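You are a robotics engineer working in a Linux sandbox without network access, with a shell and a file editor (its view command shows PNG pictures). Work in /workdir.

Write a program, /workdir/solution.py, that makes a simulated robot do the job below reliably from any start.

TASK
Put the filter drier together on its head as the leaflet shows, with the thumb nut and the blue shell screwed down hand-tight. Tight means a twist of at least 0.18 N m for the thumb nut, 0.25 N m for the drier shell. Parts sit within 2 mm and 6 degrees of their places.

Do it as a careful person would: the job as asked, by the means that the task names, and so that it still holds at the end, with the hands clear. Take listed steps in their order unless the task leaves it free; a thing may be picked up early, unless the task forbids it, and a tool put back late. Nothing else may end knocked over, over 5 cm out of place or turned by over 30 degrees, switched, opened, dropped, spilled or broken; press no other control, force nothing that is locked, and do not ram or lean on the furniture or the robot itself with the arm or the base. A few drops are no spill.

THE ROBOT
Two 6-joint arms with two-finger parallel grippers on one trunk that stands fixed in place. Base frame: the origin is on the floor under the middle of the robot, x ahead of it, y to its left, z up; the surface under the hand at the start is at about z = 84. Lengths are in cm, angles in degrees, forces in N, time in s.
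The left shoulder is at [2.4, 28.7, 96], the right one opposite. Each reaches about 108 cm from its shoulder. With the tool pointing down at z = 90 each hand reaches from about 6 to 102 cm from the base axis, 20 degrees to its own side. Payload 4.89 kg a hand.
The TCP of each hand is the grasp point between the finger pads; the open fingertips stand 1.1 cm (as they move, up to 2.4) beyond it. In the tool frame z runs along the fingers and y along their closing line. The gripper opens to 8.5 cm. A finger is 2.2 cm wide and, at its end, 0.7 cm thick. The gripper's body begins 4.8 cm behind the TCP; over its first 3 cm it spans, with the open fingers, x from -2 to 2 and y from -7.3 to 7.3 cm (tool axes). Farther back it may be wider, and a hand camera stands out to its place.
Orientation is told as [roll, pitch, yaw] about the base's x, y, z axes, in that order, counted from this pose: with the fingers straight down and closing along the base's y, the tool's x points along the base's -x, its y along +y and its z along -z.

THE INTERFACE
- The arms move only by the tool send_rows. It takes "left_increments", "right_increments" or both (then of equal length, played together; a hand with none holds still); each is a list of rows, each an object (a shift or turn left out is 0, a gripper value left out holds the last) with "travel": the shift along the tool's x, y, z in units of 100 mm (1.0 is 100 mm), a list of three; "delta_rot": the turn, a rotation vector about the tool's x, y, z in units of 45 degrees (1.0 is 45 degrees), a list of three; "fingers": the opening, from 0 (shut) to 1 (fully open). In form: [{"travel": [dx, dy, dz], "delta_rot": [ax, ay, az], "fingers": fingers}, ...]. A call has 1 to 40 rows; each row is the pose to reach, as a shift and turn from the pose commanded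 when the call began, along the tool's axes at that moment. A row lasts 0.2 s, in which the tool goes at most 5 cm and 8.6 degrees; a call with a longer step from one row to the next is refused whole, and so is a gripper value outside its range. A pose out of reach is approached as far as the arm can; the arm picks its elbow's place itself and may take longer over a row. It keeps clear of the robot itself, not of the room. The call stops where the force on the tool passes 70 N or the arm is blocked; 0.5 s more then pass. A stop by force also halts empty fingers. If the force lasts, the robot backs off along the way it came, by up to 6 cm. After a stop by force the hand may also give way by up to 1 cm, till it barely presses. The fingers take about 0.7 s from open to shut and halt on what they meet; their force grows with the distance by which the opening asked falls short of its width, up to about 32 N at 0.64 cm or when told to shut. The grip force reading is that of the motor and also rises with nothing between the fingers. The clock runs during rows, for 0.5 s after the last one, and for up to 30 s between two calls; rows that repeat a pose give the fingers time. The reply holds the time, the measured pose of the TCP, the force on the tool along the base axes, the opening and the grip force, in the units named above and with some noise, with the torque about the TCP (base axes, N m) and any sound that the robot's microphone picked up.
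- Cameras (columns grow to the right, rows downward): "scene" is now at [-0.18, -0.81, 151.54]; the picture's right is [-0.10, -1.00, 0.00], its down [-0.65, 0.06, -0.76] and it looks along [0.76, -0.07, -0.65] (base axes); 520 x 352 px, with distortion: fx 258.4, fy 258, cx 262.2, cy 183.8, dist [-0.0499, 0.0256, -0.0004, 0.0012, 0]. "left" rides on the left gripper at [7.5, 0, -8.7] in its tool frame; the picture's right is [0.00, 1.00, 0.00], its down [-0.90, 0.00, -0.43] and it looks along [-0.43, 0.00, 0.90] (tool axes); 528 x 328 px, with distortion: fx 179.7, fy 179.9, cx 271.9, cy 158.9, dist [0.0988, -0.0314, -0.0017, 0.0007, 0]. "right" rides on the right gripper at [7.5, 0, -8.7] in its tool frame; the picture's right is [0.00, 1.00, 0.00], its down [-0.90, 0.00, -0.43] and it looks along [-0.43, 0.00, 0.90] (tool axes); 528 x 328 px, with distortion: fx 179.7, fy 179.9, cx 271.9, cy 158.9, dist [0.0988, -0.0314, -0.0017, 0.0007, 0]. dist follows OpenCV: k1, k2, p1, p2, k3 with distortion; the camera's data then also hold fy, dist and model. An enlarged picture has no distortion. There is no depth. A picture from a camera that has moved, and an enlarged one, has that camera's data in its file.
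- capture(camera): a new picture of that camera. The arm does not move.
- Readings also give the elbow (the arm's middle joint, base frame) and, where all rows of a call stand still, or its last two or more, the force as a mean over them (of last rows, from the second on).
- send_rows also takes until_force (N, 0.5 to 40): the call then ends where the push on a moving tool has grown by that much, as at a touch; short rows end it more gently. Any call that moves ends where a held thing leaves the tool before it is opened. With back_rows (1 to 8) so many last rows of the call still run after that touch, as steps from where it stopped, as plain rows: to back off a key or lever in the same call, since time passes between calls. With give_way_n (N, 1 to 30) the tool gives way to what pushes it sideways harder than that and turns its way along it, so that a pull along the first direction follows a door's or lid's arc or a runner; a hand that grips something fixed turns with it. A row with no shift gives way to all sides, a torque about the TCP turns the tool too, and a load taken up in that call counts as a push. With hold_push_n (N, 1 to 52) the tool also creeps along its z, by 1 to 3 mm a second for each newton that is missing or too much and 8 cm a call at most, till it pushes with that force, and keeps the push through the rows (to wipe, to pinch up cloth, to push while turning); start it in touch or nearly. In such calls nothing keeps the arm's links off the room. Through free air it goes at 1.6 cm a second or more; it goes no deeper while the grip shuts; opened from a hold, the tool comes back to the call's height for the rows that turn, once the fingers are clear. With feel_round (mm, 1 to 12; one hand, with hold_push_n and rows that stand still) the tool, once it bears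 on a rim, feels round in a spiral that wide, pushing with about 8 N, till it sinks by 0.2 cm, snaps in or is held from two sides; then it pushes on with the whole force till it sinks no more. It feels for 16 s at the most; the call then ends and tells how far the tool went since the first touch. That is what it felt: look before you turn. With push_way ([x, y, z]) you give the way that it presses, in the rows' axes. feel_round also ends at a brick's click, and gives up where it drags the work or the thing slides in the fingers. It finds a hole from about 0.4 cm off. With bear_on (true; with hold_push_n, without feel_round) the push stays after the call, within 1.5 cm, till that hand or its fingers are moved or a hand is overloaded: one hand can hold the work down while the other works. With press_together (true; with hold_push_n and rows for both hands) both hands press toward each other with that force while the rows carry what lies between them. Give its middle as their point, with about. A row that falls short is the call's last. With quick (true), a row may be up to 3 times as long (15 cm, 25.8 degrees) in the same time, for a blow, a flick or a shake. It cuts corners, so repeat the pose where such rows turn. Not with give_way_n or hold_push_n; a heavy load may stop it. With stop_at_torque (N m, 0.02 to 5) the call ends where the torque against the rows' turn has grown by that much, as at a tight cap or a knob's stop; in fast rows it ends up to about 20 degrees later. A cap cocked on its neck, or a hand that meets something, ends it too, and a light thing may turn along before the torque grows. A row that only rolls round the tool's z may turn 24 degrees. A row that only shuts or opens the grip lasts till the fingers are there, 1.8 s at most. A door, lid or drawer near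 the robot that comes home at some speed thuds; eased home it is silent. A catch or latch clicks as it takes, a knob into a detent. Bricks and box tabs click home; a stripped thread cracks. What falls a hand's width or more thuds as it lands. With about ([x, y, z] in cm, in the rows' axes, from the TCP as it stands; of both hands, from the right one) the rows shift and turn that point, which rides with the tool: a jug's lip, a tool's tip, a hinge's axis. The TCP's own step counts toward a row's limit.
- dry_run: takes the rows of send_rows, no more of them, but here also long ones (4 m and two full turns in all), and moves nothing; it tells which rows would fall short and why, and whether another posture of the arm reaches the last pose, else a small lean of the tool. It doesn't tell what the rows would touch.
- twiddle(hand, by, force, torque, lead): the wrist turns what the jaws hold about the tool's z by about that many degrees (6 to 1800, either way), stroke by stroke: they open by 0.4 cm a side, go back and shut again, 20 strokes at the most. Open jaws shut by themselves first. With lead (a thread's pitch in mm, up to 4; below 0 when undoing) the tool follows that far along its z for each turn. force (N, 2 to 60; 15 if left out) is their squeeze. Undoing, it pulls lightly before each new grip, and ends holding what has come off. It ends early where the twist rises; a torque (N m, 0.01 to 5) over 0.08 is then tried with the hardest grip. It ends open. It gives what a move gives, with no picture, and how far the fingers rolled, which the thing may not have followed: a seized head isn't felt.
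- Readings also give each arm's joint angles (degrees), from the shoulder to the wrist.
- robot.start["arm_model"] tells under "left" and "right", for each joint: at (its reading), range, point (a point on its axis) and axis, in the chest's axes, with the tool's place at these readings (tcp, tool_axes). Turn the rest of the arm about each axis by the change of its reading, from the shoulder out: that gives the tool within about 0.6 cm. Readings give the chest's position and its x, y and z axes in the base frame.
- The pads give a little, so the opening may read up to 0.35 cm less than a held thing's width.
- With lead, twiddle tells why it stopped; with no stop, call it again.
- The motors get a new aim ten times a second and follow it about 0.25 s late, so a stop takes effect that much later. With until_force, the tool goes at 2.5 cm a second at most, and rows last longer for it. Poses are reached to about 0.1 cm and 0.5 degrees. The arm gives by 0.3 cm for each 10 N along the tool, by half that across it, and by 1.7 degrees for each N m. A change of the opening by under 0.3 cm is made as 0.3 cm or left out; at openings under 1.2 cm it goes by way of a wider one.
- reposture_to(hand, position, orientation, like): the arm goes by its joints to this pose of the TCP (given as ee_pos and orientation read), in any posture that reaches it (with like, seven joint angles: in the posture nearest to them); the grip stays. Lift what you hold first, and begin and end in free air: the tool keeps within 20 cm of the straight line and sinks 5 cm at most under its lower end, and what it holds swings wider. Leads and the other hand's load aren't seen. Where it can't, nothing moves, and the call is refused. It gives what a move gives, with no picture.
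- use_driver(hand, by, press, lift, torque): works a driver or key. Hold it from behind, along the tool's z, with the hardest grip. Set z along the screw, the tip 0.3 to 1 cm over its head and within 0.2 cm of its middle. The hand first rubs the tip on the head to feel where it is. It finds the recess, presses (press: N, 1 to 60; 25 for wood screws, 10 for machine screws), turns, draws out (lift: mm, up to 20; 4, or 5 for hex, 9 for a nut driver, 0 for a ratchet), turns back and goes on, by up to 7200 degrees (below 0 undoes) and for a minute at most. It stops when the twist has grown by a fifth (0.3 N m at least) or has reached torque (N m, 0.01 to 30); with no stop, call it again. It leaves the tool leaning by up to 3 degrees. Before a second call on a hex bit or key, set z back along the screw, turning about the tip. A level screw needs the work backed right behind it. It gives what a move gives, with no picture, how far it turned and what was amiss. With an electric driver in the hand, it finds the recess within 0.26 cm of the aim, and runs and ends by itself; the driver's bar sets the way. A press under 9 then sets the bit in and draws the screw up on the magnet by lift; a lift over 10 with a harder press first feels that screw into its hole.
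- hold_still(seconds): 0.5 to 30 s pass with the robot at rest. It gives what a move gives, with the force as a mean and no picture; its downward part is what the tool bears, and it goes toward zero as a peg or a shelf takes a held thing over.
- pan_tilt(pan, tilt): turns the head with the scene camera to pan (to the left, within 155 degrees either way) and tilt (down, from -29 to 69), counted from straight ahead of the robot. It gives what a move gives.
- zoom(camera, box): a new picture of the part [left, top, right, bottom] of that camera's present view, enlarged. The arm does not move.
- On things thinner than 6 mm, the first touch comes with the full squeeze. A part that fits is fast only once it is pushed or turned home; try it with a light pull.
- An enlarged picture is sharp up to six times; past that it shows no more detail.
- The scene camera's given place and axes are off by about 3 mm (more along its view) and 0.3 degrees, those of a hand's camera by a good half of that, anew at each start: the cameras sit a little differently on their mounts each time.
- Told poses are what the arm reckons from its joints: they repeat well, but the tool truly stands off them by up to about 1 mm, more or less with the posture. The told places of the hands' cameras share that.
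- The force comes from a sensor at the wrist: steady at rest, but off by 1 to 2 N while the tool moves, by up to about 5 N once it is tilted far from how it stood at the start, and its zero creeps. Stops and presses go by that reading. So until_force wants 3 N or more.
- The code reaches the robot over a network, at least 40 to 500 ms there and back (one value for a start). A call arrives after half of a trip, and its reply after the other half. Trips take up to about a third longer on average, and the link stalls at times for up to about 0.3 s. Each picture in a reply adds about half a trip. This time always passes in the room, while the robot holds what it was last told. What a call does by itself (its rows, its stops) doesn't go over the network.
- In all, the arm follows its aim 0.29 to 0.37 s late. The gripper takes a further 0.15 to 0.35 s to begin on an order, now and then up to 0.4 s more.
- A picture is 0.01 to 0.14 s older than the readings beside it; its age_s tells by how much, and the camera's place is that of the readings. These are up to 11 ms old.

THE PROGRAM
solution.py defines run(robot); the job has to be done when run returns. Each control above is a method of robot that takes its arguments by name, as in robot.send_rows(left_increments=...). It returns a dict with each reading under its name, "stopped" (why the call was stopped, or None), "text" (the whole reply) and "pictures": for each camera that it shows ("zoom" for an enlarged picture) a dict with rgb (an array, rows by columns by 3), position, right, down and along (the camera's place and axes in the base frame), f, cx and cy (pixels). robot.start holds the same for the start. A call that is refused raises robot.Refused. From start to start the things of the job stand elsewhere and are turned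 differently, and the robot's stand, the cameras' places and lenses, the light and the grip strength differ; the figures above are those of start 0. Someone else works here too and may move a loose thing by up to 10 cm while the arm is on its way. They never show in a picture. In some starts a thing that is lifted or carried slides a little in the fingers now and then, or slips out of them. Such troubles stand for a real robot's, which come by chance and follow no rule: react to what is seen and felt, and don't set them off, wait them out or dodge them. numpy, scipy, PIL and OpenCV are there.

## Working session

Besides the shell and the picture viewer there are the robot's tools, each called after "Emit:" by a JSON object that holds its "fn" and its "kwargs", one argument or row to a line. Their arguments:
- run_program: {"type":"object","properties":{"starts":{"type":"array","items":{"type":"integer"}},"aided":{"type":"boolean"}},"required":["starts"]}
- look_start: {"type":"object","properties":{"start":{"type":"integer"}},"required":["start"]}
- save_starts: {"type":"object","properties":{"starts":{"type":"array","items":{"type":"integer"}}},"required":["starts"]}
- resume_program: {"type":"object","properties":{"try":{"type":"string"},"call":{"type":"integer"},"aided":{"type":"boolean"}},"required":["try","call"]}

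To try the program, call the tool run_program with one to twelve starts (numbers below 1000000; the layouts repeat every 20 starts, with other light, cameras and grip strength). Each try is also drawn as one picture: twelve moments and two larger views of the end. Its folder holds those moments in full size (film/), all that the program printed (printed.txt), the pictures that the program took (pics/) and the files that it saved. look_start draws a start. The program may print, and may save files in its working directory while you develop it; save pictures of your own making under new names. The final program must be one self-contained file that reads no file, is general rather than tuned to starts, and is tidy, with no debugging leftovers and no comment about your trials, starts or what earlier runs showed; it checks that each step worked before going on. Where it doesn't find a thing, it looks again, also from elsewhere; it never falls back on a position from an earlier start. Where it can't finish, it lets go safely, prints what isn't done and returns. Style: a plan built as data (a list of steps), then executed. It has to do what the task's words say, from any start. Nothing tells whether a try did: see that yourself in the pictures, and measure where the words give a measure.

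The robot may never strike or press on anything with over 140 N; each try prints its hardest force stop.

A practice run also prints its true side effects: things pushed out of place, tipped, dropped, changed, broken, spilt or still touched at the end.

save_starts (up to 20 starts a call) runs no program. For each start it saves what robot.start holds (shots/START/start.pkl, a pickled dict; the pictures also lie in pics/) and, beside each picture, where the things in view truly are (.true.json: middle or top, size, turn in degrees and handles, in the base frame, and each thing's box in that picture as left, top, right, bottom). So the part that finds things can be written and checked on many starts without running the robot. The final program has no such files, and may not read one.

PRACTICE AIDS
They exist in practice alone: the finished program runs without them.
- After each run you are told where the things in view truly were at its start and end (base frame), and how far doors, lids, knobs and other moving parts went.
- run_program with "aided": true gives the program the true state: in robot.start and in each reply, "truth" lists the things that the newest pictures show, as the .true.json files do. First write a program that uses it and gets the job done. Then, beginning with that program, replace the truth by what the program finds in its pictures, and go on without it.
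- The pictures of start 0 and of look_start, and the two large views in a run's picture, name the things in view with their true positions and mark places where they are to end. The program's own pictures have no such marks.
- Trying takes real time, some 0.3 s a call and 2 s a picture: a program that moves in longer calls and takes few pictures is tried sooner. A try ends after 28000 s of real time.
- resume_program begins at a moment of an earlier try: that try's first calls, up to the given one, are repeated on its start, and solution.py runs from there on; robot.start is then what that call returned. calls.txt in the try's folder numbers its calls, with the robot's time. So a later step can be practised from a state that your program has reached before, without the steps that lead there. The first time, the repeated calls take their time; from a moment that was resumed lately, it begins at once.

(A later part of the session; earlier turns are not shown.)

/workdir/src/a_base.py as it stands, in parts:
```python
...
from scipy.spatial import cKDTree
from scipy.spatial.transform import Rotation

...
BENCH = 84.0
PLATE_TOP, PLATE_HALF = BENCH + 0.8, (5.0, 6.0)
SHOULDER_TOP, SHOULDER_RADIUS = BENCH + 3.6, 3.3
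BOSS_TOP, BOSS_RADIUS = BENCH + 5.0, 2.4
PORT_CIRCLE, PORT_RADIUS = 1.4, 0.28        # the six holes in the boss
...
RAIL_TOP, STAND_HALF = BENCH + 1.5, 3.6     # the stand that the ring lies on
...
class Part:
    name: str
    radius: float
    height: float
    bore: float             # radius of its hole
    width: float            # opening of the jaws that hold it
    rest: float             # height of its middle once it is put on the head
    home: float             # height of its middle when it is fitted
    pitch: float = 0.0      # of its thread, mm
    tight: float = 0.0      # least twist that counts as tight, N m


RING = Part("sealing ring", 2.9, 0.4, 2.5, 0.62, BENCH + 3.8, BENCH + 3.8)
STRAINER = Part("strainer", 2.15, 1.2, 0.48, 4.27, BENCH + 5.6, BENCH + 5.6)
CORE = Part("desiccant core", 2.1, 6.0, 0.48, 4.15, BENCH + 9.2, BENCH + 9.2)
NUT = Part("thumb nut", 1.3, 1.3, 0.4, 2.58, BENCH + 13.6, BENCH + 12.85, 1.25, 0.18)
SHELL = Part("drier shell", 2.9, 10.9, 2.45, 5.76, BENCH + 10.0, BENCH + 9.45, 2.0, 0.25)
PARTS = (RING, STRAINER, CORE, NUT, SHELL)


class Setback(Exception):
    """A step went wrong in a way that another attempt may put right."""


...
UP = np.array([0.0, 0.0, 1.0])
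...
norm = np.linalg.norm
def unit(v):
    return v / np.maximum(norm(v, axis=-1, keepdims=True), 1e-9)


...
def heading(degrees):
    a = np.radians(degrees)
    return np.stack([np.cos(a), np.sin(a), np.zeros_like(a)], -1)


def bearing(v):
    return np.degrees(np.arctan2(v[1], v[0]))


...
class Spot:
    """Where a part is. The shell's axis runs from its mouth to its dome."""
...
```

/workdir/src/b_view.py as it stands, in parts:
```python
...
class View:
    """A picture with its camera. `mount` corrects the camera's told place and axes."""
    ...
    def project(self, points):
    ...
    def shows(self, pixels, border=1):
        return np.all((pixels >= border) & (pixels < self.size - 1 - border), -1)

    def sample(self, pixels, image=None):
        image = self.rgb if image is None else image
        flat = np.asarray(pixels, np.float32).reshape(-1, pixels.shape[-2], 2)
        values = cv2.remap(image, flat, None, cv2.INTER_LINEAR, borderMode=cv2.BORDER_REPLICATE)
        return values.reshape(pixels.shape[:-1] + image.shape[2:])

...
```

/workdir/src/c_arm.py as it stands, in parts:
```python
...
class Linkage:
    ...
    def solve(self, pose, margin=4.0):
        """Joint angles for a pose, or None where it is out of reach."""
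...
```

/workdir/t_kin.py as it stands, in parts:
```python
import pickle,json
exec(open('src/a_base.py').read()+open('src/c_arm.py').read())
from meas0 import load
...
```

```bash
cd /workdir
for s in 1 3 6 8 9 5 2; do echo "== $s"; cat runs/013_start$s/detail.txt | head -20; done; ls runs/013_start1/pics | tail -20
```

```text
== 1
left calib poses 5
right calib poses 5
  look sealing ring left t=91.2 n=39 [51.  11.  85.7] tilt 28 q [ -0.3   5.4 122.7 127.9  62.   -0.3]
  in hand sealing ring shift [ 0.02 -0.02 -0.05] tilt 3 exp 0 open 0.67 q [  3.3   8.2 122.3 132.4  62.1   3.8]
  in hand sealing ring shift [-0.03  0.03 -0.1 ] tilt 3 exp 0 open 0.67 q [ 16.   23.2  84.4 107.9  62.1   1. ]
  on head sealing ring [0.  0.  0.7] 11 t 131.5
== 3
left calib poses 5
right calib poses 5
  look sealing ring left t=77.0 n=38 [66.  11.  85.7] tilt 28 q [ -0.1  23.2  98.8 121.9  62.2   0. ]
  in hand sealing ring shift [-0.05  0.01  0.08] tilt 0 exp 0 open 0.68 q [  2.6  25.1  98.6 125.   62.2   3. ]
  in hand sealing ring shift [ 0.04  0.   -0.11] tilt 1 exp 0 open 0.68 q [12.9 42.7 52.7 94.2 62.  -2.3]
  on head sealing ring [0.  0.  0.7] 11 t 108.4
== 6
left calib poses 5
right calib poses 5
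  look sealing ring left t=77.5 n=38 [61.   6.  85.7] tilt 28 q [  4.9  19.4 105.3 127.3  62.1   5.6]
  in hand sealing ring shift [ 0.02 -0.06 -0.13] tilt 5 exp 0 open 0.67 q [  7.7  21.9 104.6 130.6  62.2   8.8]
  in hand sealing ring shift [-0.06  0.03 -0.07] tilt 5 exp 0 open 0.67 q [ 17.5  39.   60.  100.3  61.8   2.9]
  on head sealing ring [0.  0.  0.7] 11 t 112.2
== 8
left calib poses 5
right calib poses 5
  look sealing ring right t=74.2 n=38 [71.   6.  85.7] tilt 28 q [ 14.1  36.5  79.7 123.7  62.8  16. ]
  in hand sealing ring shift [-0.   -0.03  0.04] tilt 1 exp 0 open 0.69 q [ 16.3  39.   77.8 125.4  63.1  18.4]
  in hand sealing ring shift [-0.   -0.06 -0.06] tilt 0 exp 0 open 0.69 q [  4.5  45.   47.7  87.1  62.5 -11.9]
  on head sealing ring [0.  0.  0.6] 10 t 105.8
== 9
left calib poses 5
right calib poses 5
  look sealing ring left t=77.4 n=39 [51.3 10.5 85.7] tilt 28 q [  0.3   6.  122.1 128.4  61.9   0.1]
  in hand sealing ring shift [-0.06  0.06  0.04] tilt 6 exp 0 open 0.67 q [ 16.1  23.4  84.7 108.5  62.    1.2]
  on head sealing ring [0.  0.  0.7] 10 t 106.3
== 5
left calib poses 5
right calib poses 5
  look sealing ring left t=71.2 n=38 [51.  21.  85.7] tilt 28 q [-13.2   1.9 124.1 119.1  62.9 -14.7]
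  in hand sealing ring shift [-0.05 -0.03  0.14] tilt 1 exp 0 open 0.53 q [ -9.6   3.9 125.  123.8  62.5 -10.7]
   [48 t=86.7] send_rows: stopped in row 9 (left hand): the held thing left the tool; the comman []
== 2
left calib poses 5
right calib poses 5
  look sealing ring left t=79.8 n=39 [51.2 15.5 85.7] tilt 28 q [ -6.    3.7 123.5 124.1  62.2  -6.8]
  in hand sealing ring shift [-0.05 -0.03 -0.15] tilt 2 exp 0 open 0.67 q [ -2.3   6.3 123.6 128.8  62.   -2.6]
  in hand sealing ring shift [0.04 0.02 0.07] tilt 2 exp 0 open 0.67 q [ 11.6  20.1  88.5 106.7  62.1  -4. ]
  on head sealing ring [0. 0. 0.] 0 t 114.9
  look strainer right t=128.7 n=64 [ 53.3 -17.6  84.6] tilt 30 q [13.3 31.7 79.7 81.5 90.9 -1.5]
  in hand strainer shift [0.08 0.03 0.06] tilt 0 exp 0 open 4.29 q [13.2 28.6 86.6 85.3 90.9 -1.6]
  in hand strainer shift [-0.02 -0.04  0.02] tilt 0 exp 0 open 4.29 q [23.7 47.1 38.1 57.3 78.5 20.9]
  on head strainer [0. 0. 0.] 0 t 164.1
  look desiccant core right t=179.0 n=88 [47.5 -1.5 87. ] tilt 0 q [ 31.1  15.5 100.6 116.   90.2   1.2]
  in hand desiccant core shift [-0.12 -0.    0.11] tilt 0 exp 0 open 4.16 q [ 31.1  16.5 102.4 118.8  90.2   1.2]
   [98 t=196.6] send_rows: stopped in row 9 (right hand): the held thing left the tool; the comma ['heard: thud']
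  look desiccant core left t=210.9 n=104 [48.8  0.2 86.1] tilt 45 q [ 46.7  46.4  60.2  70.7 119.  -33.8]
  look desiccant core left t=238.9 n=117 [48.8 -0.3 86.1] tilt 45 q [ 46.9  47.   59.1  70.1 118.7 -33.6]
  look desiccant core left t=268.0 n=131 [48.8  2.7 86.1] tilt 45 q [ 45.4  43.4  65.8  73.8 119.7 -35. ]
  look desiccant core left t=296.9 n=145 [48.7  2.8 86.1] tilt 45 q [ 45.4  43.1  66.2  74.1 119.6 -35. ]
  look desiccant core left t=324.6 n=158 [48.7  2.8 86.1] tilt 45 q [ 45.3  43.1  66.2  74.1 119.6 -35.1]
047_scene.json
047_scene.png
051_zoom.json
051_zoom.png
062_zoom.json
062_zoom.png
065_zoom.json
065_zoom.png
076_zoom.json
076_zoom.png
079_scene.json
079_scene.png
080_scene.json
080_scene.png
081_scene.json
081_scene.png
082_scene.json
082_scene.png
083_scene.json
083_scene.png
```

```bash
cd /workdir && cat > dlog.py <<'E'
import pickle,cv2,numpy as np,glob
def load(run):
    d=pickle.load(open(f'/workdir/runs/{run}/log.pkl','rb'))
    for e in d['log']:
        e['pic']=dict(e['meta'],rgb=cv2.imdecode(e['png'],-1))
    return d
def mont(ims,out,cols=3,scale=1.0,labels=None):
    ims=[cv2.resize(np.clip(np.asarray(i),0,255).astype(np.uint8),None,fx=scale,fy=scale,interpolation=cv2.INTER_AREA if scale<1 else cv2.INTER_LINEAR) for i in ims]
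    ims=[np.dstack([i]*3) if i.ndim==2 else i for i in ims]
    h=max(i.shape[0] for i in ims);w=max(i.shape[1] for i in ims);rows=-(-len(ims)//cols)
    M=np.zeros((rows*h,cols*w,3),np.uint8)
    for k,i in enumerate(ims):
        y,x=k//cols*h,k%cols*w;M[y:y+i.shape[0],x:x+i.shape[1]]=i
        if labels:
            cv2.putText(M,str(labels[k]),(x+3,y+13),0,.42,(0,0,0),3);cv2.putText(M,str(labels[k]),(x+3,y+13),0,.42,(255,255,0),1)
    cv2.imwrite('/workdir/v/'+out,M[...,::-1])
E
python3 - <<'E'
from dlog import *
ims=[];L=[]
for s in (1,3,8,4):
    d=load(f'013_start{s}')
    es=[e for e in d['log'] if 'ring' in e['tag']]
    for e in (es[0],es[2],es[3]): ims.append(e['pic']['rgb']);L.append(f"{s} {e['tag']}")
mont(ims,'a.png',3,0.9,L)
E
cat runs/013_start1/calls.txt | sed -n 38,60p | cut -c1-200
```

```text
38 91.2 s send_rows
39 91.7 s zoom
40 93.4 s send_rows
41 96.9 s send_rows
42 98.4 s send_rows
43 99.9 s send_rows
44 101.3 s send_rows
45 103.2 s send_rows
46 104.9 s send_rows
47 107.2 s send_rows
48 107.7 s zoom
49 111.9 s send_rows
50 112.3 s zoom
51 114.2 s send_rows
52 115.7 s send_rows
53 117.2 s send_rows
54 120.3 s send_rows
55 124.4 s send_rows
56 127.3 s send_rows
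57 129.0 s send_rows
58 131.5 s send_rows
59 132.0 s zoom
60 137.3 s send_rows
```

View /workdir/v/a.png

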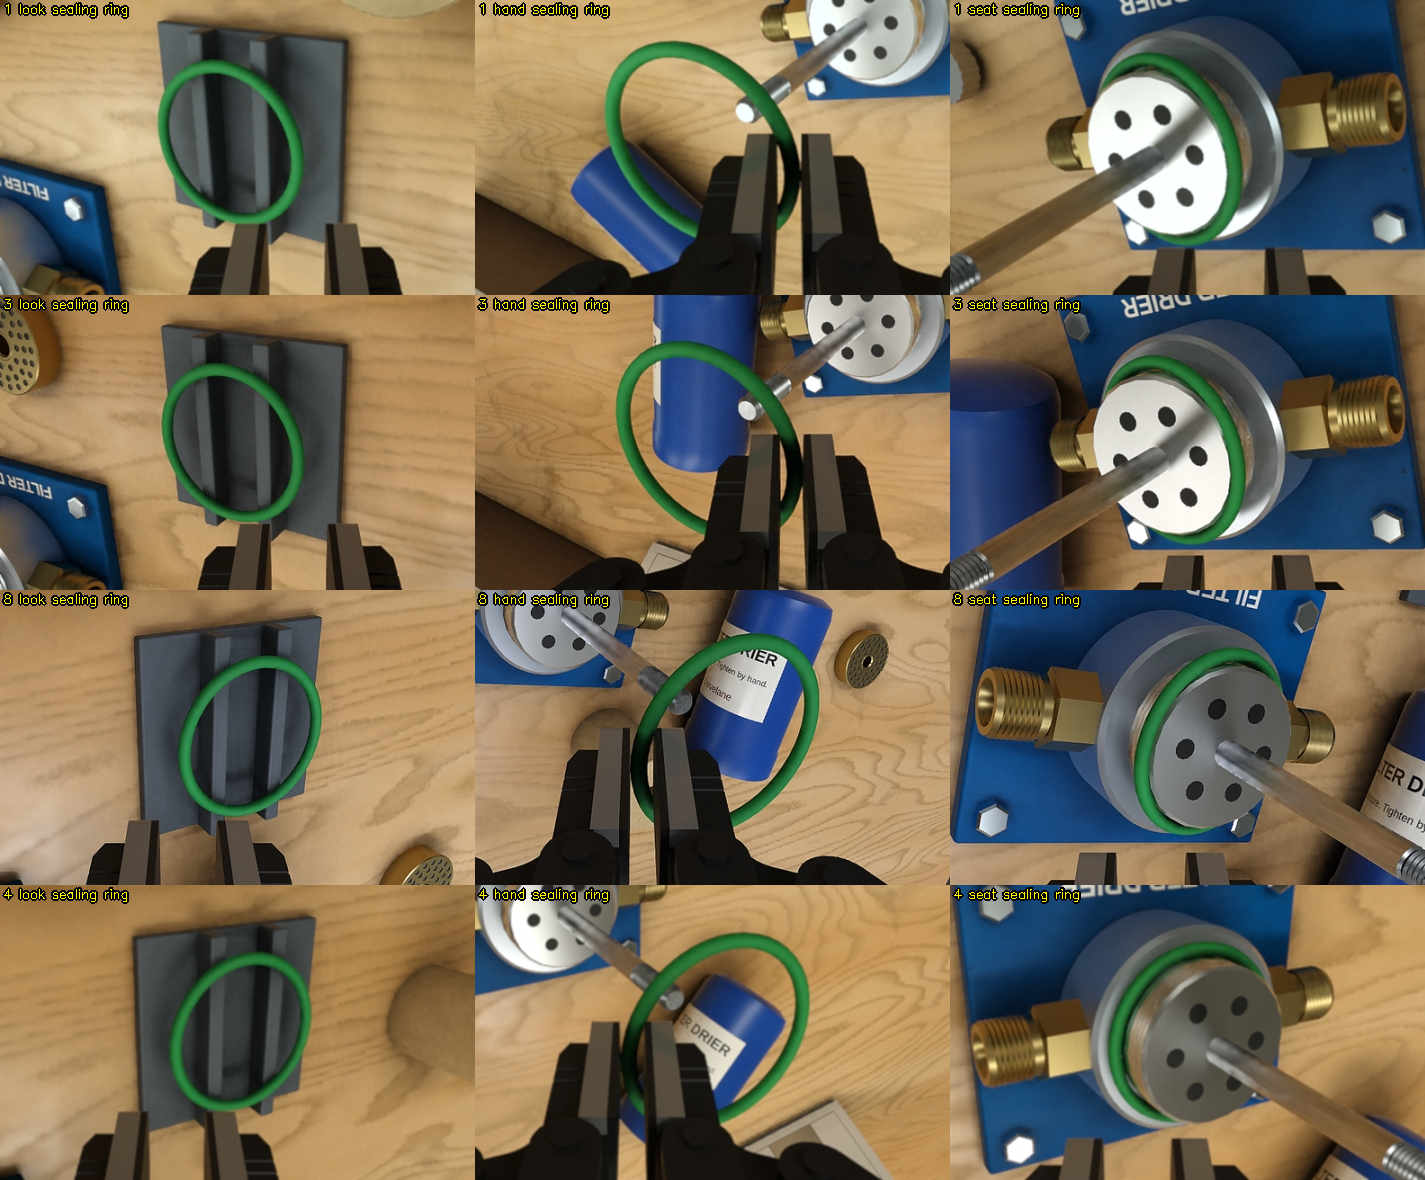

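```bash
cd /workdir && python3 - <<'E'
from dlog import *
ims=[];L=[]
for s in (2,5,6,10):
    d=load(f'013_start{s}')
    es=[e for e in d['log'] if e['tag']=='survey' and e['kind']=='zoom'][:4]
    for e in (es[1],es[0],es[3]): ims.append(e['pic']['rgb']);L.append(f"{s} {e['tag']} f{e['pic']['f']:.0f}")
mont(ims,'a.png',3,0.95,L)
d=load('013_start2');e=d['log'][-1];print(e['truth']['desiccant core'])
d=load('013_start5');e=d['log'][-1];print(e['truth']['sealing ring'])
E
```

```text
{'name': 'desiccant core', 'centre': [48.7, 2.8, 86.1], 'size': [4.2, 4.2, 6.0], 'yaw': 90.0, 'tilt': 90, 'foot_top_z': [83.1, 89.0]}
{'name': 'sealing ring', 'centre': [47.5, 13.4, 85.0], 'size': [5.8, 5.8, 0.4], 'yaw': 115.0, 'tilt': 164, 'foot_top_z': [83.9, 86.1]}
```

View /workdir/v/a.png

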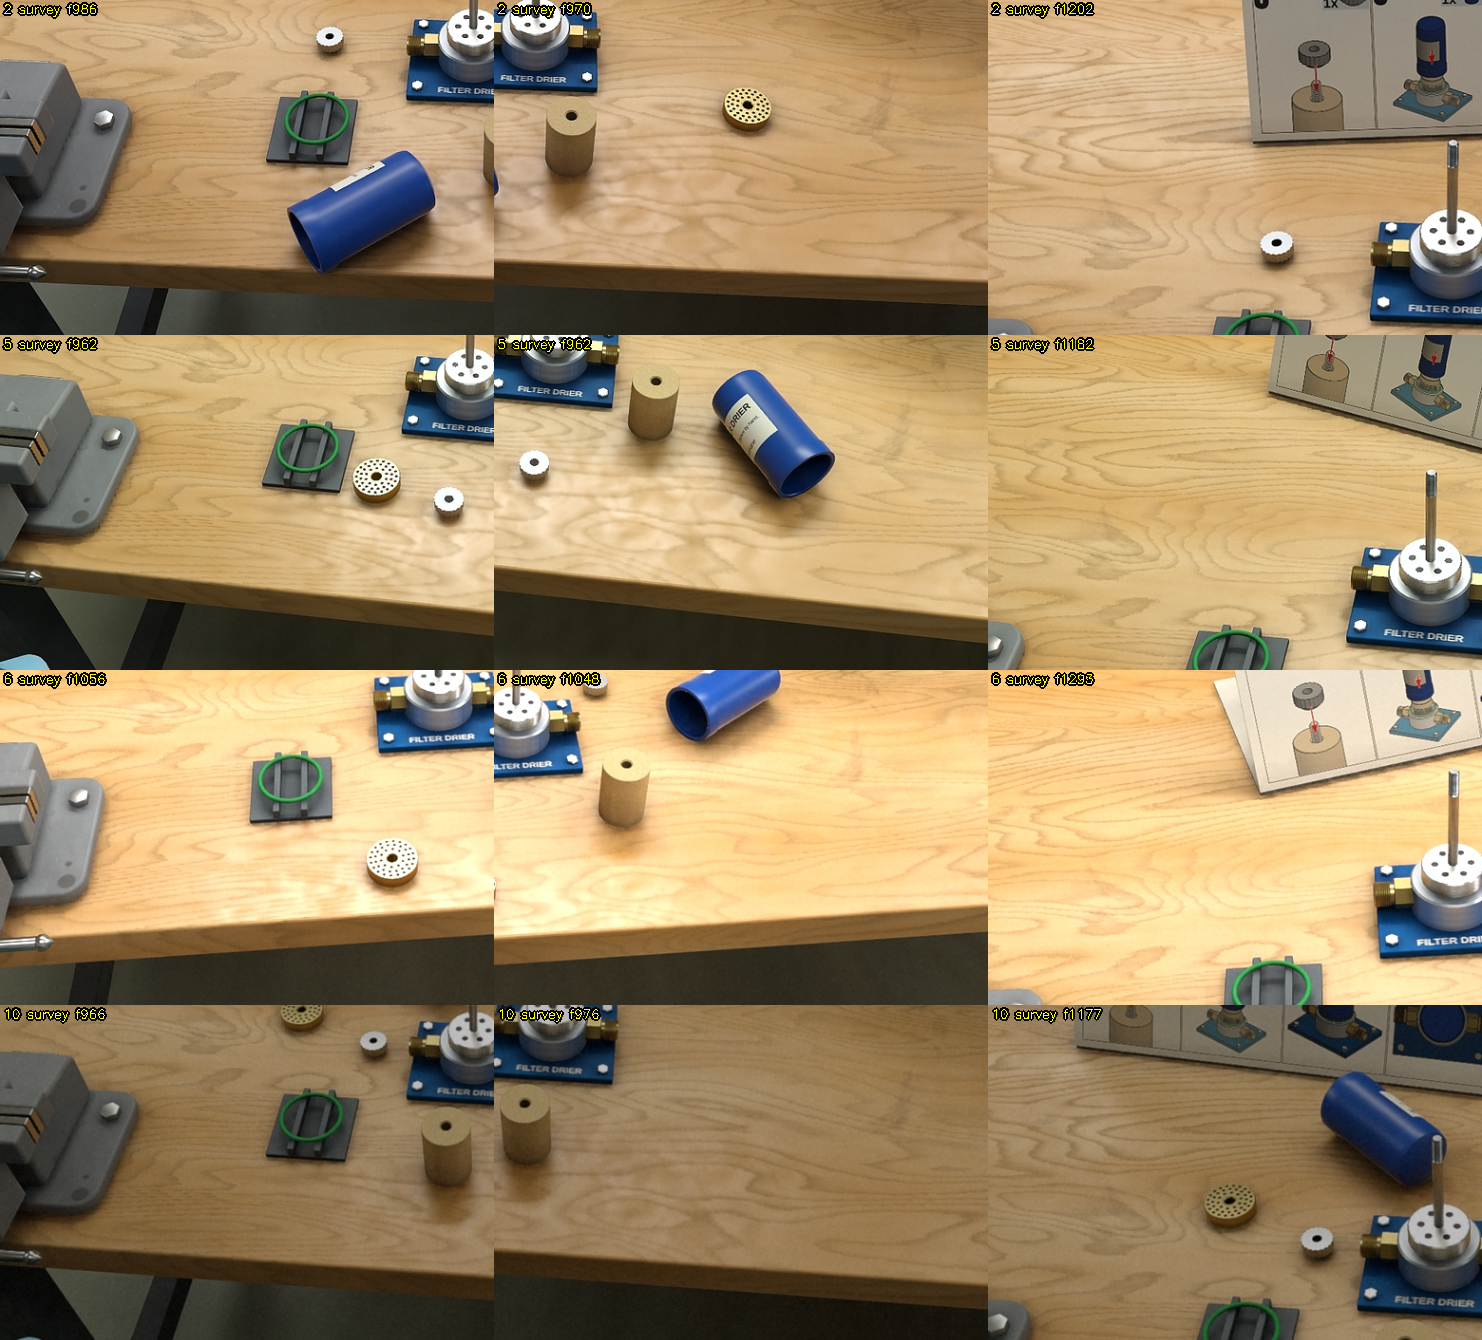

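```bash
cd /workdir && python3 - <<'E'
from dlog import *
ims=[];L=[]
for name in ('strainer','core','nut','shell'):
  for s in (4,10):
    d=load(f'013_start{s}')
    es=[e for e in d['log'] if name in e['tag']]
    for e in (es[0],es[2],es[3]): ims.append(e['pic']['rgb']);L.append(f"{s} {e['tag']} f{e['pic']['f']:.0f}")
mont(ims,'a.png',4,0.68,L)
E
```

```text
(no output)
```

View /workdir/v/a.png

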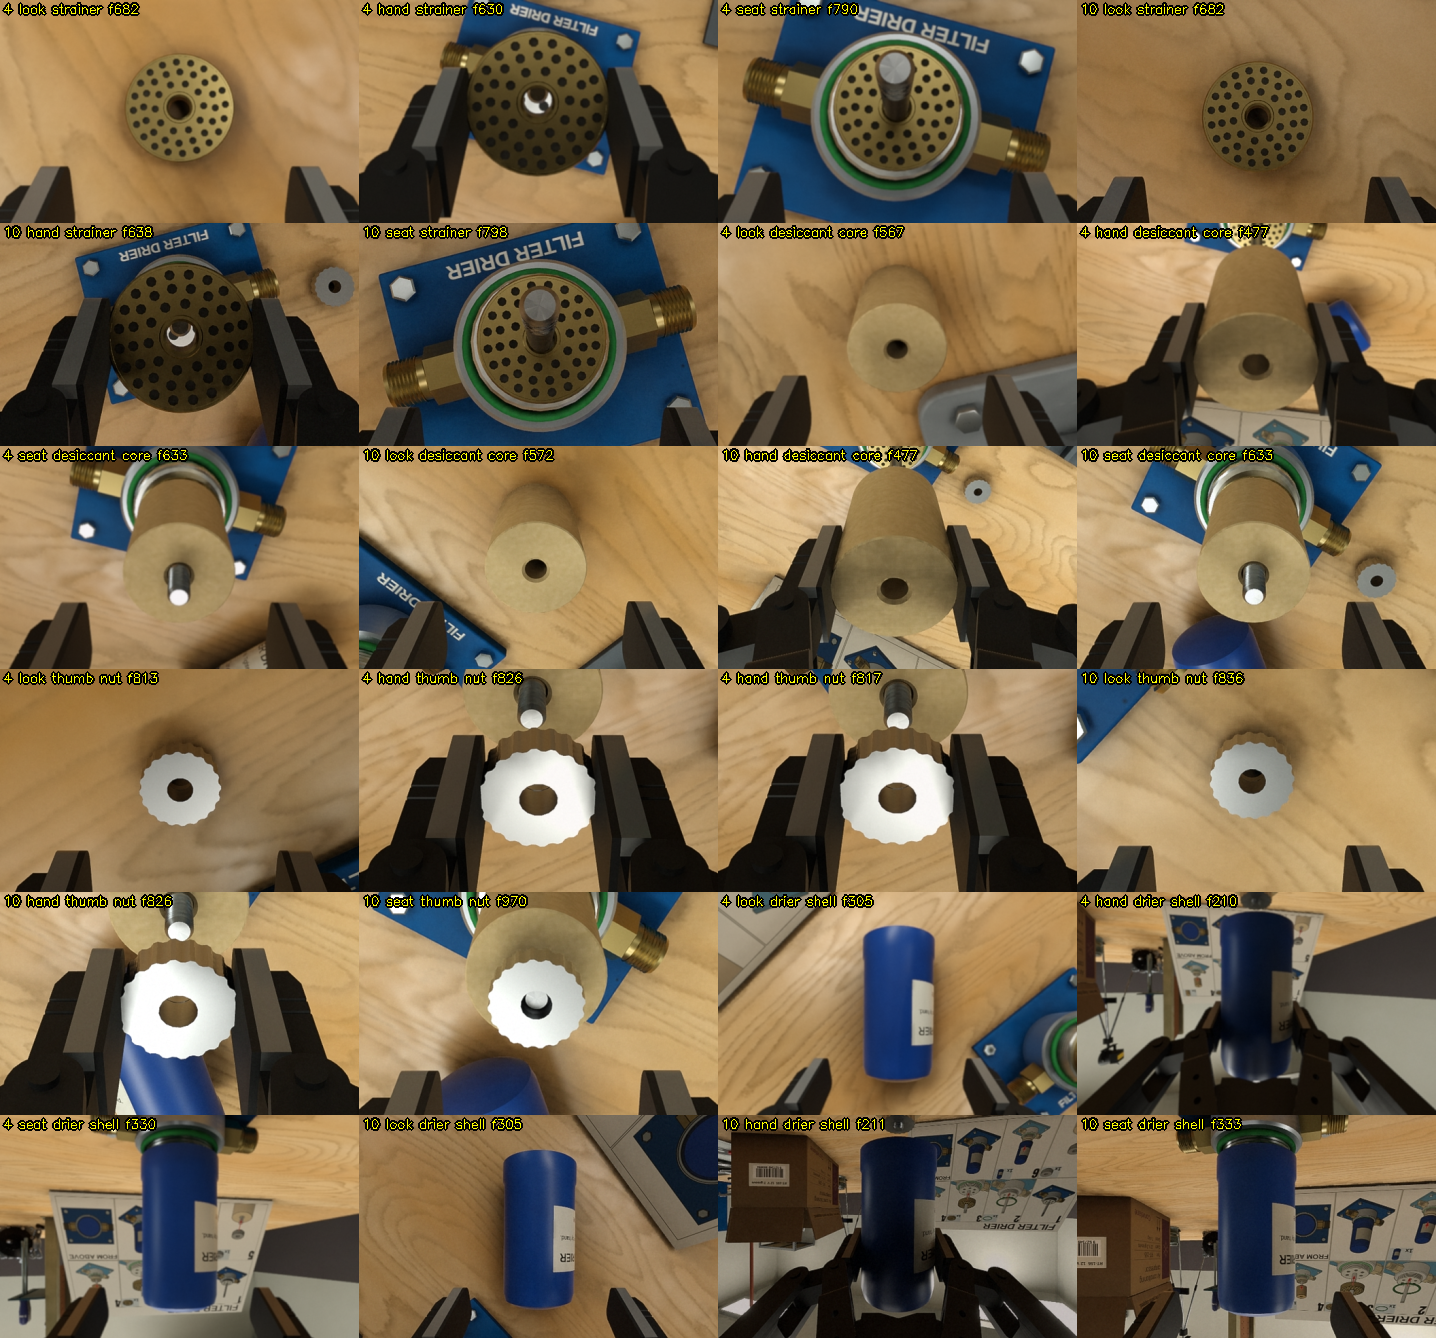

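```bash
cd /workdir && python3 - <<'E'
from dlog import *
ims=[];L=[]
d=load('013_start4')
es=[e for e in d['log'] if 'shell' in e['tag']]
g=lambda e:255*(e['pic']['rgb']/255.)**.6
ims+=[g(es[0])[:,130:400],g(es[1])[:,130:400],g(es[3])[:,130:400],g(es[4])[:,130:400]]
es=[e for e in d['log'] if e['tag']=='calib']
ims+=[es[i]['pic']['rgb'][:,130:400] for i in (0,2,4)]
es=[e for e in d['log'] if e['tag']=='head'];ims.append(es[0]['pic']['rgb'][:,130:400])
mont(ims,'a.png',4,1.4)
E
```

```text
(no output)
```

View /workdir/v/a.png

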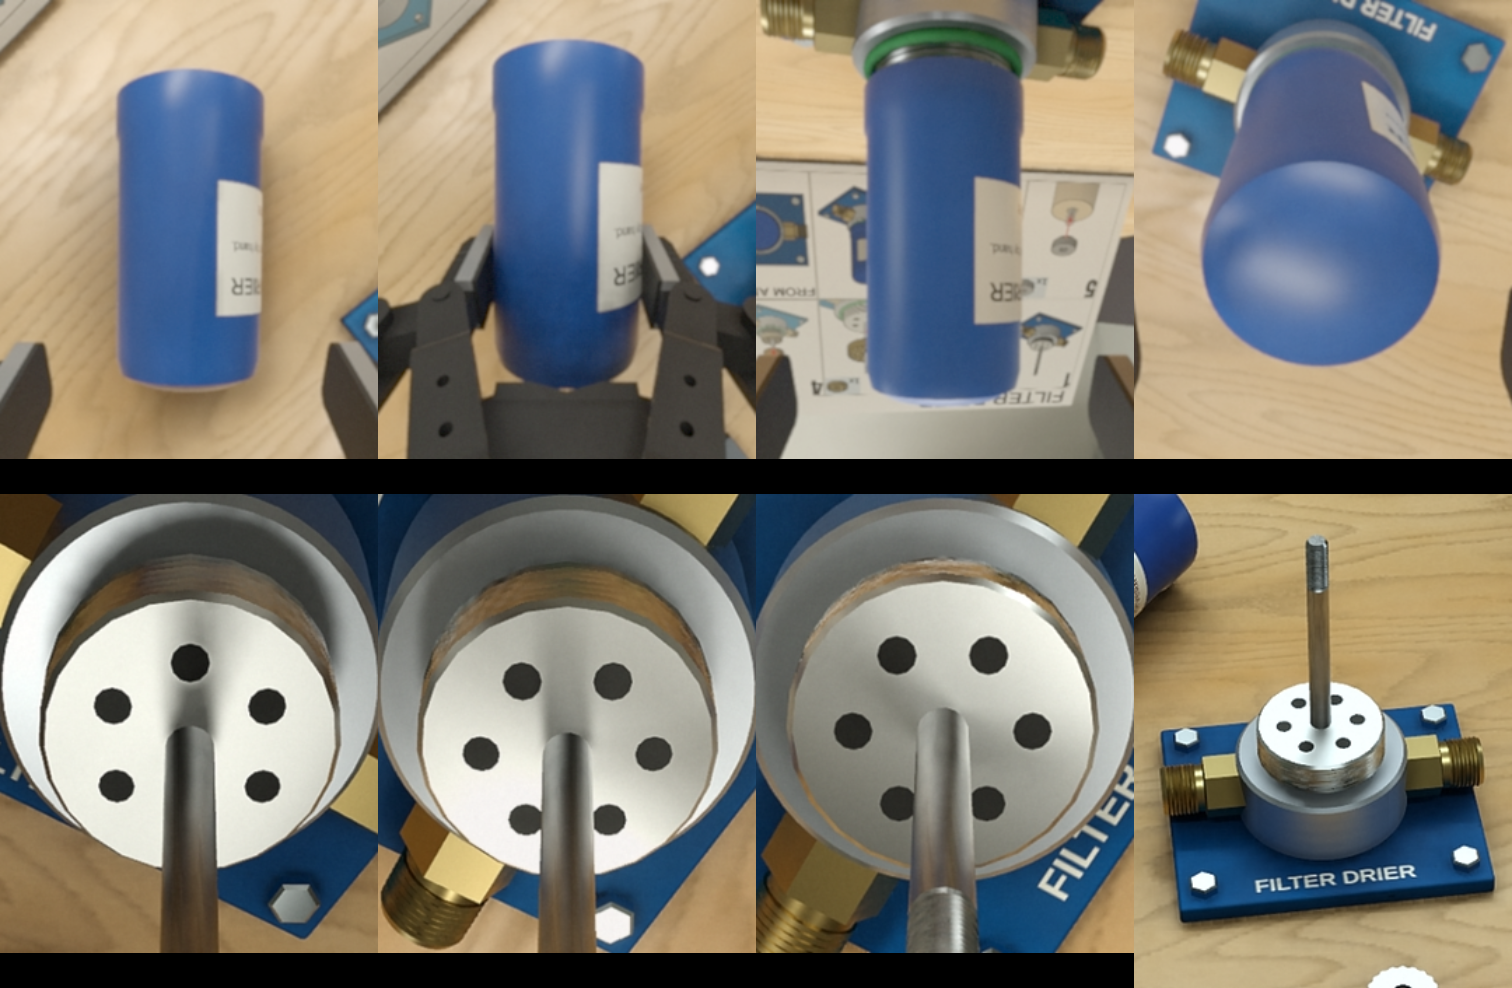

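```bash
cd /workdir && python3 - <<'E'
s=open('src/a_base.py').read()
s=s.replace('''PARTS = (RING, STRAINER, CORE, NUT, SHELL)
''','''PARTS = (RING, STRAINER, CORE, NUT, SHELL)
HEAD = Part("head", 7.0, 0.0)       # these two stay put; their axis is the level way they face
STAND = Part("ring stand", 5.0, 0.0)
RING_CORD = 0.2
SHELL_WALL, SHELL_COLLAR, SHELL_DOME = 2.8, 2.0, 0.6
''').replace('''    bore: float             # radius of its hole
    width: float            # opening of the jaws that hold it
    rest: float             # height of its middle once it is put on the head
    home: float             # height of its middle when it is fitted
''','''    bore: float = 0.0       # radius of its hole
    width: float = 0.0      # opening of the jaws that hold it
    rest: float = 0.0       # height of its middle once it is put on the head
    home: float = 0.0       # height of its middle when it is fitted
''')
open('src/a_base.py','w').write(s)
E
cat > src/d1_outline.py <<'E'


# ---------------------------------------------------------------- outlines
# An outline is a set of curves (..., curve, point, xyz) with a weight for each, as seen from
# `eye`. Centres and axes may be whole arrays of guesses.

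ALONG = np.linspace(-1, 1, 13) * 12 / 13


def dot(a, b):
    return np.sum(a * b, -1, keepdims=True)


def drum_outline(part, centre, axis, eye):
    along = dot(eye - centre, axis)
    radial = eye - centre - along * axis
    u = unit(radial)
    frame = np.stack([u, np.cross(axis, u), axis], -2)
    edge = np.arccos(part.radius / np.maximum(norm(radial, axis=-1, keepdims=True), part.radius))
    near, half = np.where(along > 0, 1.0, -1.0), part.height / 2
    facing = (abs(along) > half + 0.3) * 1.0
    levels = half * ALONG
    ends = [(part.radius, near * half), (part.radius, -near * half)]
    wall, bore_weight = part.radius, 2.0 * facing
    if part is SHELL:
        ends = [(np.where(z > 0, SHELL_WALL, r), np.minimum(z, half - SHELL_DOME)) for r, z in ends]
        levels = (half - SHELL_DOME / 2) * ALONG - SHELL_DOME / 2
        wall, bore_weight = np.where(levels < SHELL_COLLAR - half, part.radius, SHELL_WALL), facing * (near < 0)
    curves = [(*ends[0], edge * ALONG, 1.0), (*ends[0], np.pi + (np.pi - edge) * ALONG, facing),
              (*ends[1], edge * ALONG, 0.7), (wall, levels, edge, 1.0 * (edge > 0.1)),
              (wall, levels, -edge, 1.0 * (edge > 0.1)), (part.bore, near * half, np.pi * ALONG, bore_weight)]
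    shape = along.shape[:-1] + ALONG.shape
    radius, level, angle, weight = (np.stack([np.broadcast_to(c[k], shape) for c in curves], -2) for k in range(4))
    local = np.stack([radius * np.cos(angle), radius * np.sin(angle), level], -1)
    return centre[..., None, None, :] + local @ frame[..., None, :, :], weight


def ring_outline(centre, axis, eye):
    u = unit(np.cross(axis, eye - centre + [0.01, 0, 0]))[..., None, None, :]
    v = np.cross(axis[..., None, None, :], u)
    angle = (np.pi * (ALONG + 2 * np.arange(3)[:, None]) / 3)[..., None]
    cord = centre[..., None, None, :] + (RING.radius - RING_CORD) * (np.cos(angle) * u + np.sin(angle) * v)
    side = RING_CORD * unit(np.cross(np.cos(angle) * v - np.sin(angle) * u, eye - cord))
    return np.concatenate([cord + side, cord - side], -3), 1.0


def level_circle(radius, z, x=0.0, y=0.0):
    return [x, y, z - BENCH] + radius * heading(180 * ALONG)


def level_line(start, end, z):
    return np.c_[np.add(start, end) / 2 + np.outer(ALONG, np.subtract(end, start)) / 2, np.full(len(ALONG), z - BENCH)]


def level_rectangle(x, y, z):
    corners = [(x, y), (-x, y), (-x, -y), (x, -y)]
    return [level_line(corners[k - 1], corners[k], z) for k in range(4)]


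PORTS = PORT_CIRCLE * heading(np.arange(30, 390, 60))
FIXED_CURVES = {
    HEAD: np.array([level_circle(PORT_RADIUS, BOSS_TOP, *port[:2]) for port in PORTS]
                   + [level_circle(BOSS_RADIUS - 0.1, BOSS_TOP), level_circle(SHOULDER_RADIUS - 0.1, SHOULDER_TOP)]
                   + level_rectangle(*PLATE_HALF, PLATE_TOP)),
    STAND: np.array(level_rectangle(STAND_HALF, STAND_HALF, BENCH + 0.3)
                    + [level_line((-STAND_HALF, y), (STAND_HALF, y), RAIL_TOP) for y in (-1.5, -0.9, 0.9, 1.5)])}


def outline(part, centre, axis, eye):
    centre, axis = np.broadcast_arrays(centre, axis)
    if part in FIXED_CURVES:
        frame = np.stack([axis, np.cross(UP, axis), np.broadcast_to(UP, axis.shape)], -2)
        return centre[..., None, None, :] + FIXED_CURVES[part] @ frame[..., None, :, :], 1.0
    return ring_outline(centre, axis, eye) if part is RING else drum_outline(part, centre, axis, eye)
E
cat > src/d2_fit.py <<'E'


# ---------------------------------------------------------------- fitting outlines to pictures

CHANNELS = np.array([[1 / 3, 1 / 3, 1 / 3], [2.5, -2.5, 0], [0.5, 0.5, -1]], np.float32)
FAINT_EDGE = 0.12       # a step in log colour that counts half


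def blurred(image, sigma):
    return cv2.GaussianBlur(image, (0, 0), max(sigma, 0.3)).reshape(image.shape)


class Sight:
    """The edges of one picture, as they matter for one part. `blockers` are spheres in the way."""

    def __init__(self, view, part, blockers=()):
        self.view, self.part, self.blockers = view, part, np.reshape(blockers, (-1, 4))
        logs = np.log(view.rgb + 12)
        if part is RING:
            self.image = np.clip(logs[..., 1:2] - logs[..., ::2].max(-1, keepdims=True) - 0.08, 0, 0.35) * 1.5
        else:
            self.image = logs @ CHANNELS.T
        self.fields = {}

    def field(self, sigma):
        """For each pixel: the edge's doubled angle, as cosine and sine times its strength, and the strength."""
        sigma = 2 ** (round(2 * np.log2(max(sigma, 1.0))) / 2)
        if sigma not in self.fields:
            gy, gx = np.gradient(blurred(self.image, sigma) * np.float32(2.5 * sigma), axis=(0, 1))
            self.fields[sigma] = np.concatenate([dot(gx, gx) - dot(gy, gy), 2 * dot(gx, gy),
                                                 dot(gx, gx) + dot(gy, gy)], -1)
        return self.fields[sigma]

    def trace(self, centre, axis):
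        """Points of the outline, their pixels, the normals there and the weights."""
        curves, weight = outline(self.part, centre, axis, self.view.place)
        pixels = self.view.project(curves)
        tangent = np.gradient(pixels, axis=-2)
        weight = weight * norm(tangent, axis=-1)
        normals = unit(tangent)[..., ::-1] * [1, -1]
        lead = curves.shape[:-3]
        return (curves.reshape(*lead, -1, 3), pixels.reshape(*lead, -1, 2), normals.reshape(*lead, -1, 2),
                weight.reshape(*lead, -1))

    def unblocked(self, points):
        rays, offsets = points - self.view.place, self.blockers[:, :3] - self.view.place
        depth = unit(rays) @ offsets.T
        inside = self.blockers[:, 3] ** 2 - np.sum(offsets ** 2, -1) + depth ** 2
        return ~np.any((inside > 0) & (depth - np.sqrt(abs(inside)) < norm(rays, axis=-1)[:, None]), -1)

    def response(self, pixels, normals, sigma):
        """How well the edges at the pixels lie square to the normals, and how strong they are."""
        field = self.view.sample(pixels, self.field(sigma))
        x, y = normals[..., 0], normals[..., 1]
        return field[..., 0] * (x * x - y * y) + field[..., 1] * 2 * x * y, field[..., 2]

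    def match(self, centre, axis, blur):
        """From 0 to 1, how much of the outline lies within about `blur` cm of a fitting edge."""
        points, pixels, normals, weight = self.trace(centre, axis)
        aligned, strength = self.response(pixels, normals, blur * self.view.scale(points.reshape(-1, 3).mean(0)))
        seen = self.view.shows(pixels) & (self.unblocked(points) if points.ndim == 2 else True)
        total = np.maximum(np.sum(weight * seen, -1), 0.6 * np.sum(weight, -1)) + 1e-6
        return np.sum(weight * seen * aligned / (strength + FAINT_EDGE ** 2), -1) / total

    def nearest_edges(self, spot, reach):
        """For each point of the outline: its normal, the likeliest edge along it, a weight and the scale."""
        points, pixels, normals, weight = self.trace(spot.centre, spot.axis)
        scale = self.view.scale(points.mean(0))
        steps = np.linspace(-1, 1, 21) * max(reach * scale, 2.5)
        aligned = self.response(pixels[:, None] + steps[:, None] * normals[:, None], normals[:, None], steps[-1] / 8)[0]
        profile = np.sqrt(np.maximum(aligned, 0))
        before, middle, after = profile[:, :-2], profile[:, 1:-1], profile[:, 2:]
        merit = ((middle > before) & (middle >= after)) * middle / (middle + 2 * FAINT_EDGE)
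        merit *= np.exp(-(steps[1:-1] / steps[-1]) ** 2)
        pick = np.arange(len(points)), merit.argmax(1)
        between = (after - before)[pick] / np.maximum(2 * (2 * middle - before - after)[pick], 1e-6)
        offset = steps[1:-1][pick[1]] + np.clip(between, -0.5, 0.5) * (steps[1] - steps[0])
        weight = np.sqrt(weight) * merit[pick] ** 2 * self.view.shows(pixels, 3) * self.unblocked(points)
        return normals, pixels + offset[:, None] * normals, weight, steps[-1]


def freedom(shift, spin=(0, 0, 0), axes=np.eye(3)):
    """How far a thing may be off a guess: cm along and degrees about the given axes."""
    spread = np.kron(np.eye(2), axes) * np.r_[shift, spin]
    return spread[:, np.r_[shift, spin] > 0]


def varied(spot, spread, amounts):
    change = amounts @ spread.T
    spin = Rotation.from_rotvec(change[..., 3:], degrees=True)
    return spot.centre + change[..., :3], spin.apply(spot.axis)


def fit(sights, guess, spread, reach=0.5):
    """Draws the guess's outline onto the edges within `reach` cm, moving it only as `spread` allows."""
    count = spread.shape[1]
    amounts, probes = np.zeros(count), np.vstack([np.zeros(count), 0.01 * np.eye(count)])
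    for span in np.geomspace(reach, 0.08, 7):
        centres, axes = varied(guess, spread, amounts + probes)
        rows = []
        for sight in sights:
            normals, edges, weight, limit = sight.nearest_edges(Spot(guess.part, centres[0], axes[0]), span)
            miss = np.sum((sight.trace(centres, axes)[1] - edges) * normals, -1)
            rows.append(np.c_[miss[0], weight, np.full(len(weight), limit / 4), (miss[1:] - miss[0]).T / 0.01])
        rows = np.vstack(rows)
        (miss, weight, tolerance), slope = rows[:, :3].T, rows[:, 3:]
        step = np.zeros(count)
        for _ in range(6):
            trust = weight / (tolerance ** 2 + (miss + slope @ step) ** 2) / 8
            step = -np.linalg.solve(slope.T * trust @ slope + np.eye(count), slope.T @ (trust * miss) + amounts)
        amounts = amounts + step
    centre, axis = varied(guess, spread, amounts)
    return Spot(guess.part, centre, axis, np.mean([sight.match(centre, axis, 0.05) for sight in sights]))


def best_guesses(sights, centres, axes, blur, count):
    """The few of many guesses whose outlines match best, no two of them alike."""
    if not len(centres):
        return []
    centres, axes = np.broadcast_arrays(centres, axes)
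    scores = np.concatenate([sum(sight.match(centres[k:k + 2000], axes[k:k + 2000], blur) for sight in sights)
                             for k in range(0, len(centres), 2000)])
    guesses = []
    while len(guesses) < count and scores.max() > 0:
        k = scores.argmax()
        guesses.append(Spot(sights[0].part, centres[k], axes[k], scores[k] / len(sights)))
        scores[(norm(centres - centres[k], axis=1) < 5 * blur) & (axes @ axes[k] > 0.8)] = 0
    return guesses


def locate(sights, guess, spread, blur=0.15):
    """Searches all round a guess, then fits."""
    amounts = qmc.Halton(spread.shape[1], scramble=False).random(3000) * 4 - 2
    starts = best_guesses(sights, *varied(guess, spread, amounts), blur, 3)
    return max((fit(sights, start, spread, 3 * blur) for start in starts + [guess]), key=lambda spot: spot.score)
E
sed -i 's/^from scipy.spatial.transform import Rotation/from scipy.spatial.transform import Rotation\nfrom scipy.stats import qmc/' src/a_base.py
cat >> dlog.py <<'E'
def prog():
    import types
    m=types.ModuleType('sol');import sys;sys.modules['sol']=m
    exec(compile(''.join(open(f).read() for f in sorted(glob.glob('/workdir/src/*.py'))),'sol','exec'),m.__dict__);return m
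def draw(sight,spot,gamma=.7,color=(255,0,255),im=None):
    im=(255*(sight.view.rgb/255)**gamma).astype(np.uint8).copy() if im is None else im
    pts,px,n,w=sight.trace(spot.centre,spot.axis);u=sight.unblocked(pts)
    for p,a,b in zip(px,w,u):
        if a>0 and np.all(abs(p)<5000): cv2.circle(im,tuple(int(round(v*16)) for v in p),20,color if b else (0,255,255),-1,cv2.LINE_AA,4)
    return im
RUNS=['012_start0']+[f'013_start{s}' for s in range(1,11)]
np.set_printoptions(suppress=True,precision=2,linewidth=170)
E
cat > t_cal.py <<'E'
from dlog import *
import time
S=prog();globals().update({k:v for k,v in vars(S).items() if not k.startswith('__')})
ims=[]
for run in RUNS[:4]:
    d=load(run);h=d['head']
    for e in d['log']:
        if e['tag']=='calib':
            t=time.time();v=View(e['pic']);s=Sight(v,HEAD)
            sp=locate([s],Spot(HEAD,h,heading(0.)),freedom((.4,.4,.15),(0,0,2)))
            print(run,e['cam'],sp.centre-h,round(bearing(sp.axis),2),round(sp.score,2),round(time.time()-t,2))
            if len(ims)<6: ims.append(draw(s,sp))
mont(ims,'a.png',3,.9)
E
python3 t_cal.py | head -22
```

```text
012_start0 left [0.03 0.02 0.11] -0.31 0.81 0.27
012_start0 left [-0.01 -0.03 -0.19] 0.25 0.72 0.25
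012_start0 left [-0.06  0.03 -0.22] 0.96 0.71 0.26
012_start0 left [-0.1  -0.01 -0.19] -0.25 0.73 0.29
012_start0 left [-0.06 -0.08 -0.19] 0.13 0.78 0.27
012_start0 right [-0.13  0.16 -0.24] 0.09 0.75 0.3
012_start0 right [-0.03  0.1   0.17] -0.71 0.9 0.28
012_start0 right [-0.01  0.09 -0.17] 0.21 0.75 0.3
012_start0 right [-0.07  0.04 -0.26] 0.03 0.84 0.27
012_start0 right [-0.12  0.07 -0.26] 0.1 0.71 0.29
013_start1 left [ 0.21  0.19 -0.12] 0.08 0.77 0.26
013_start1 left [-0.3   0.25 -0.08] 0.14 0.74 0.19
013_start1 left [-0.21 -0.01  0.03] 0.07 0.72 0.25
013_start1 left [-0.04 -0.34 -0.  ] -0.12 0.74 0.28
013_start1 left [ 0.1  -0.1   0.04] 0.06 0.8 0.23
013_start1 right [-0.12  0.17 -0.06] -0.11 0.76 0.27
013_start1 right [ 0.18  0.35 -0.15] 0.02 0.79 0.24
013_start1 right [ 0.21  0.17 -0.03] 0.03 0.68 0.27
013_start1 right [ 0.32  0.02 -0.13] 0.09 0.72 0.24
013_start1 right [0.03 0.   0.11] -0.18 0.72 0.27
013_start2 left [-0.05 -0.08 -0.25] 0.09 0.78 0.29
013_start2 left [ 0.17 -0.07 -0.23] -0.45 0.73 0.31
```

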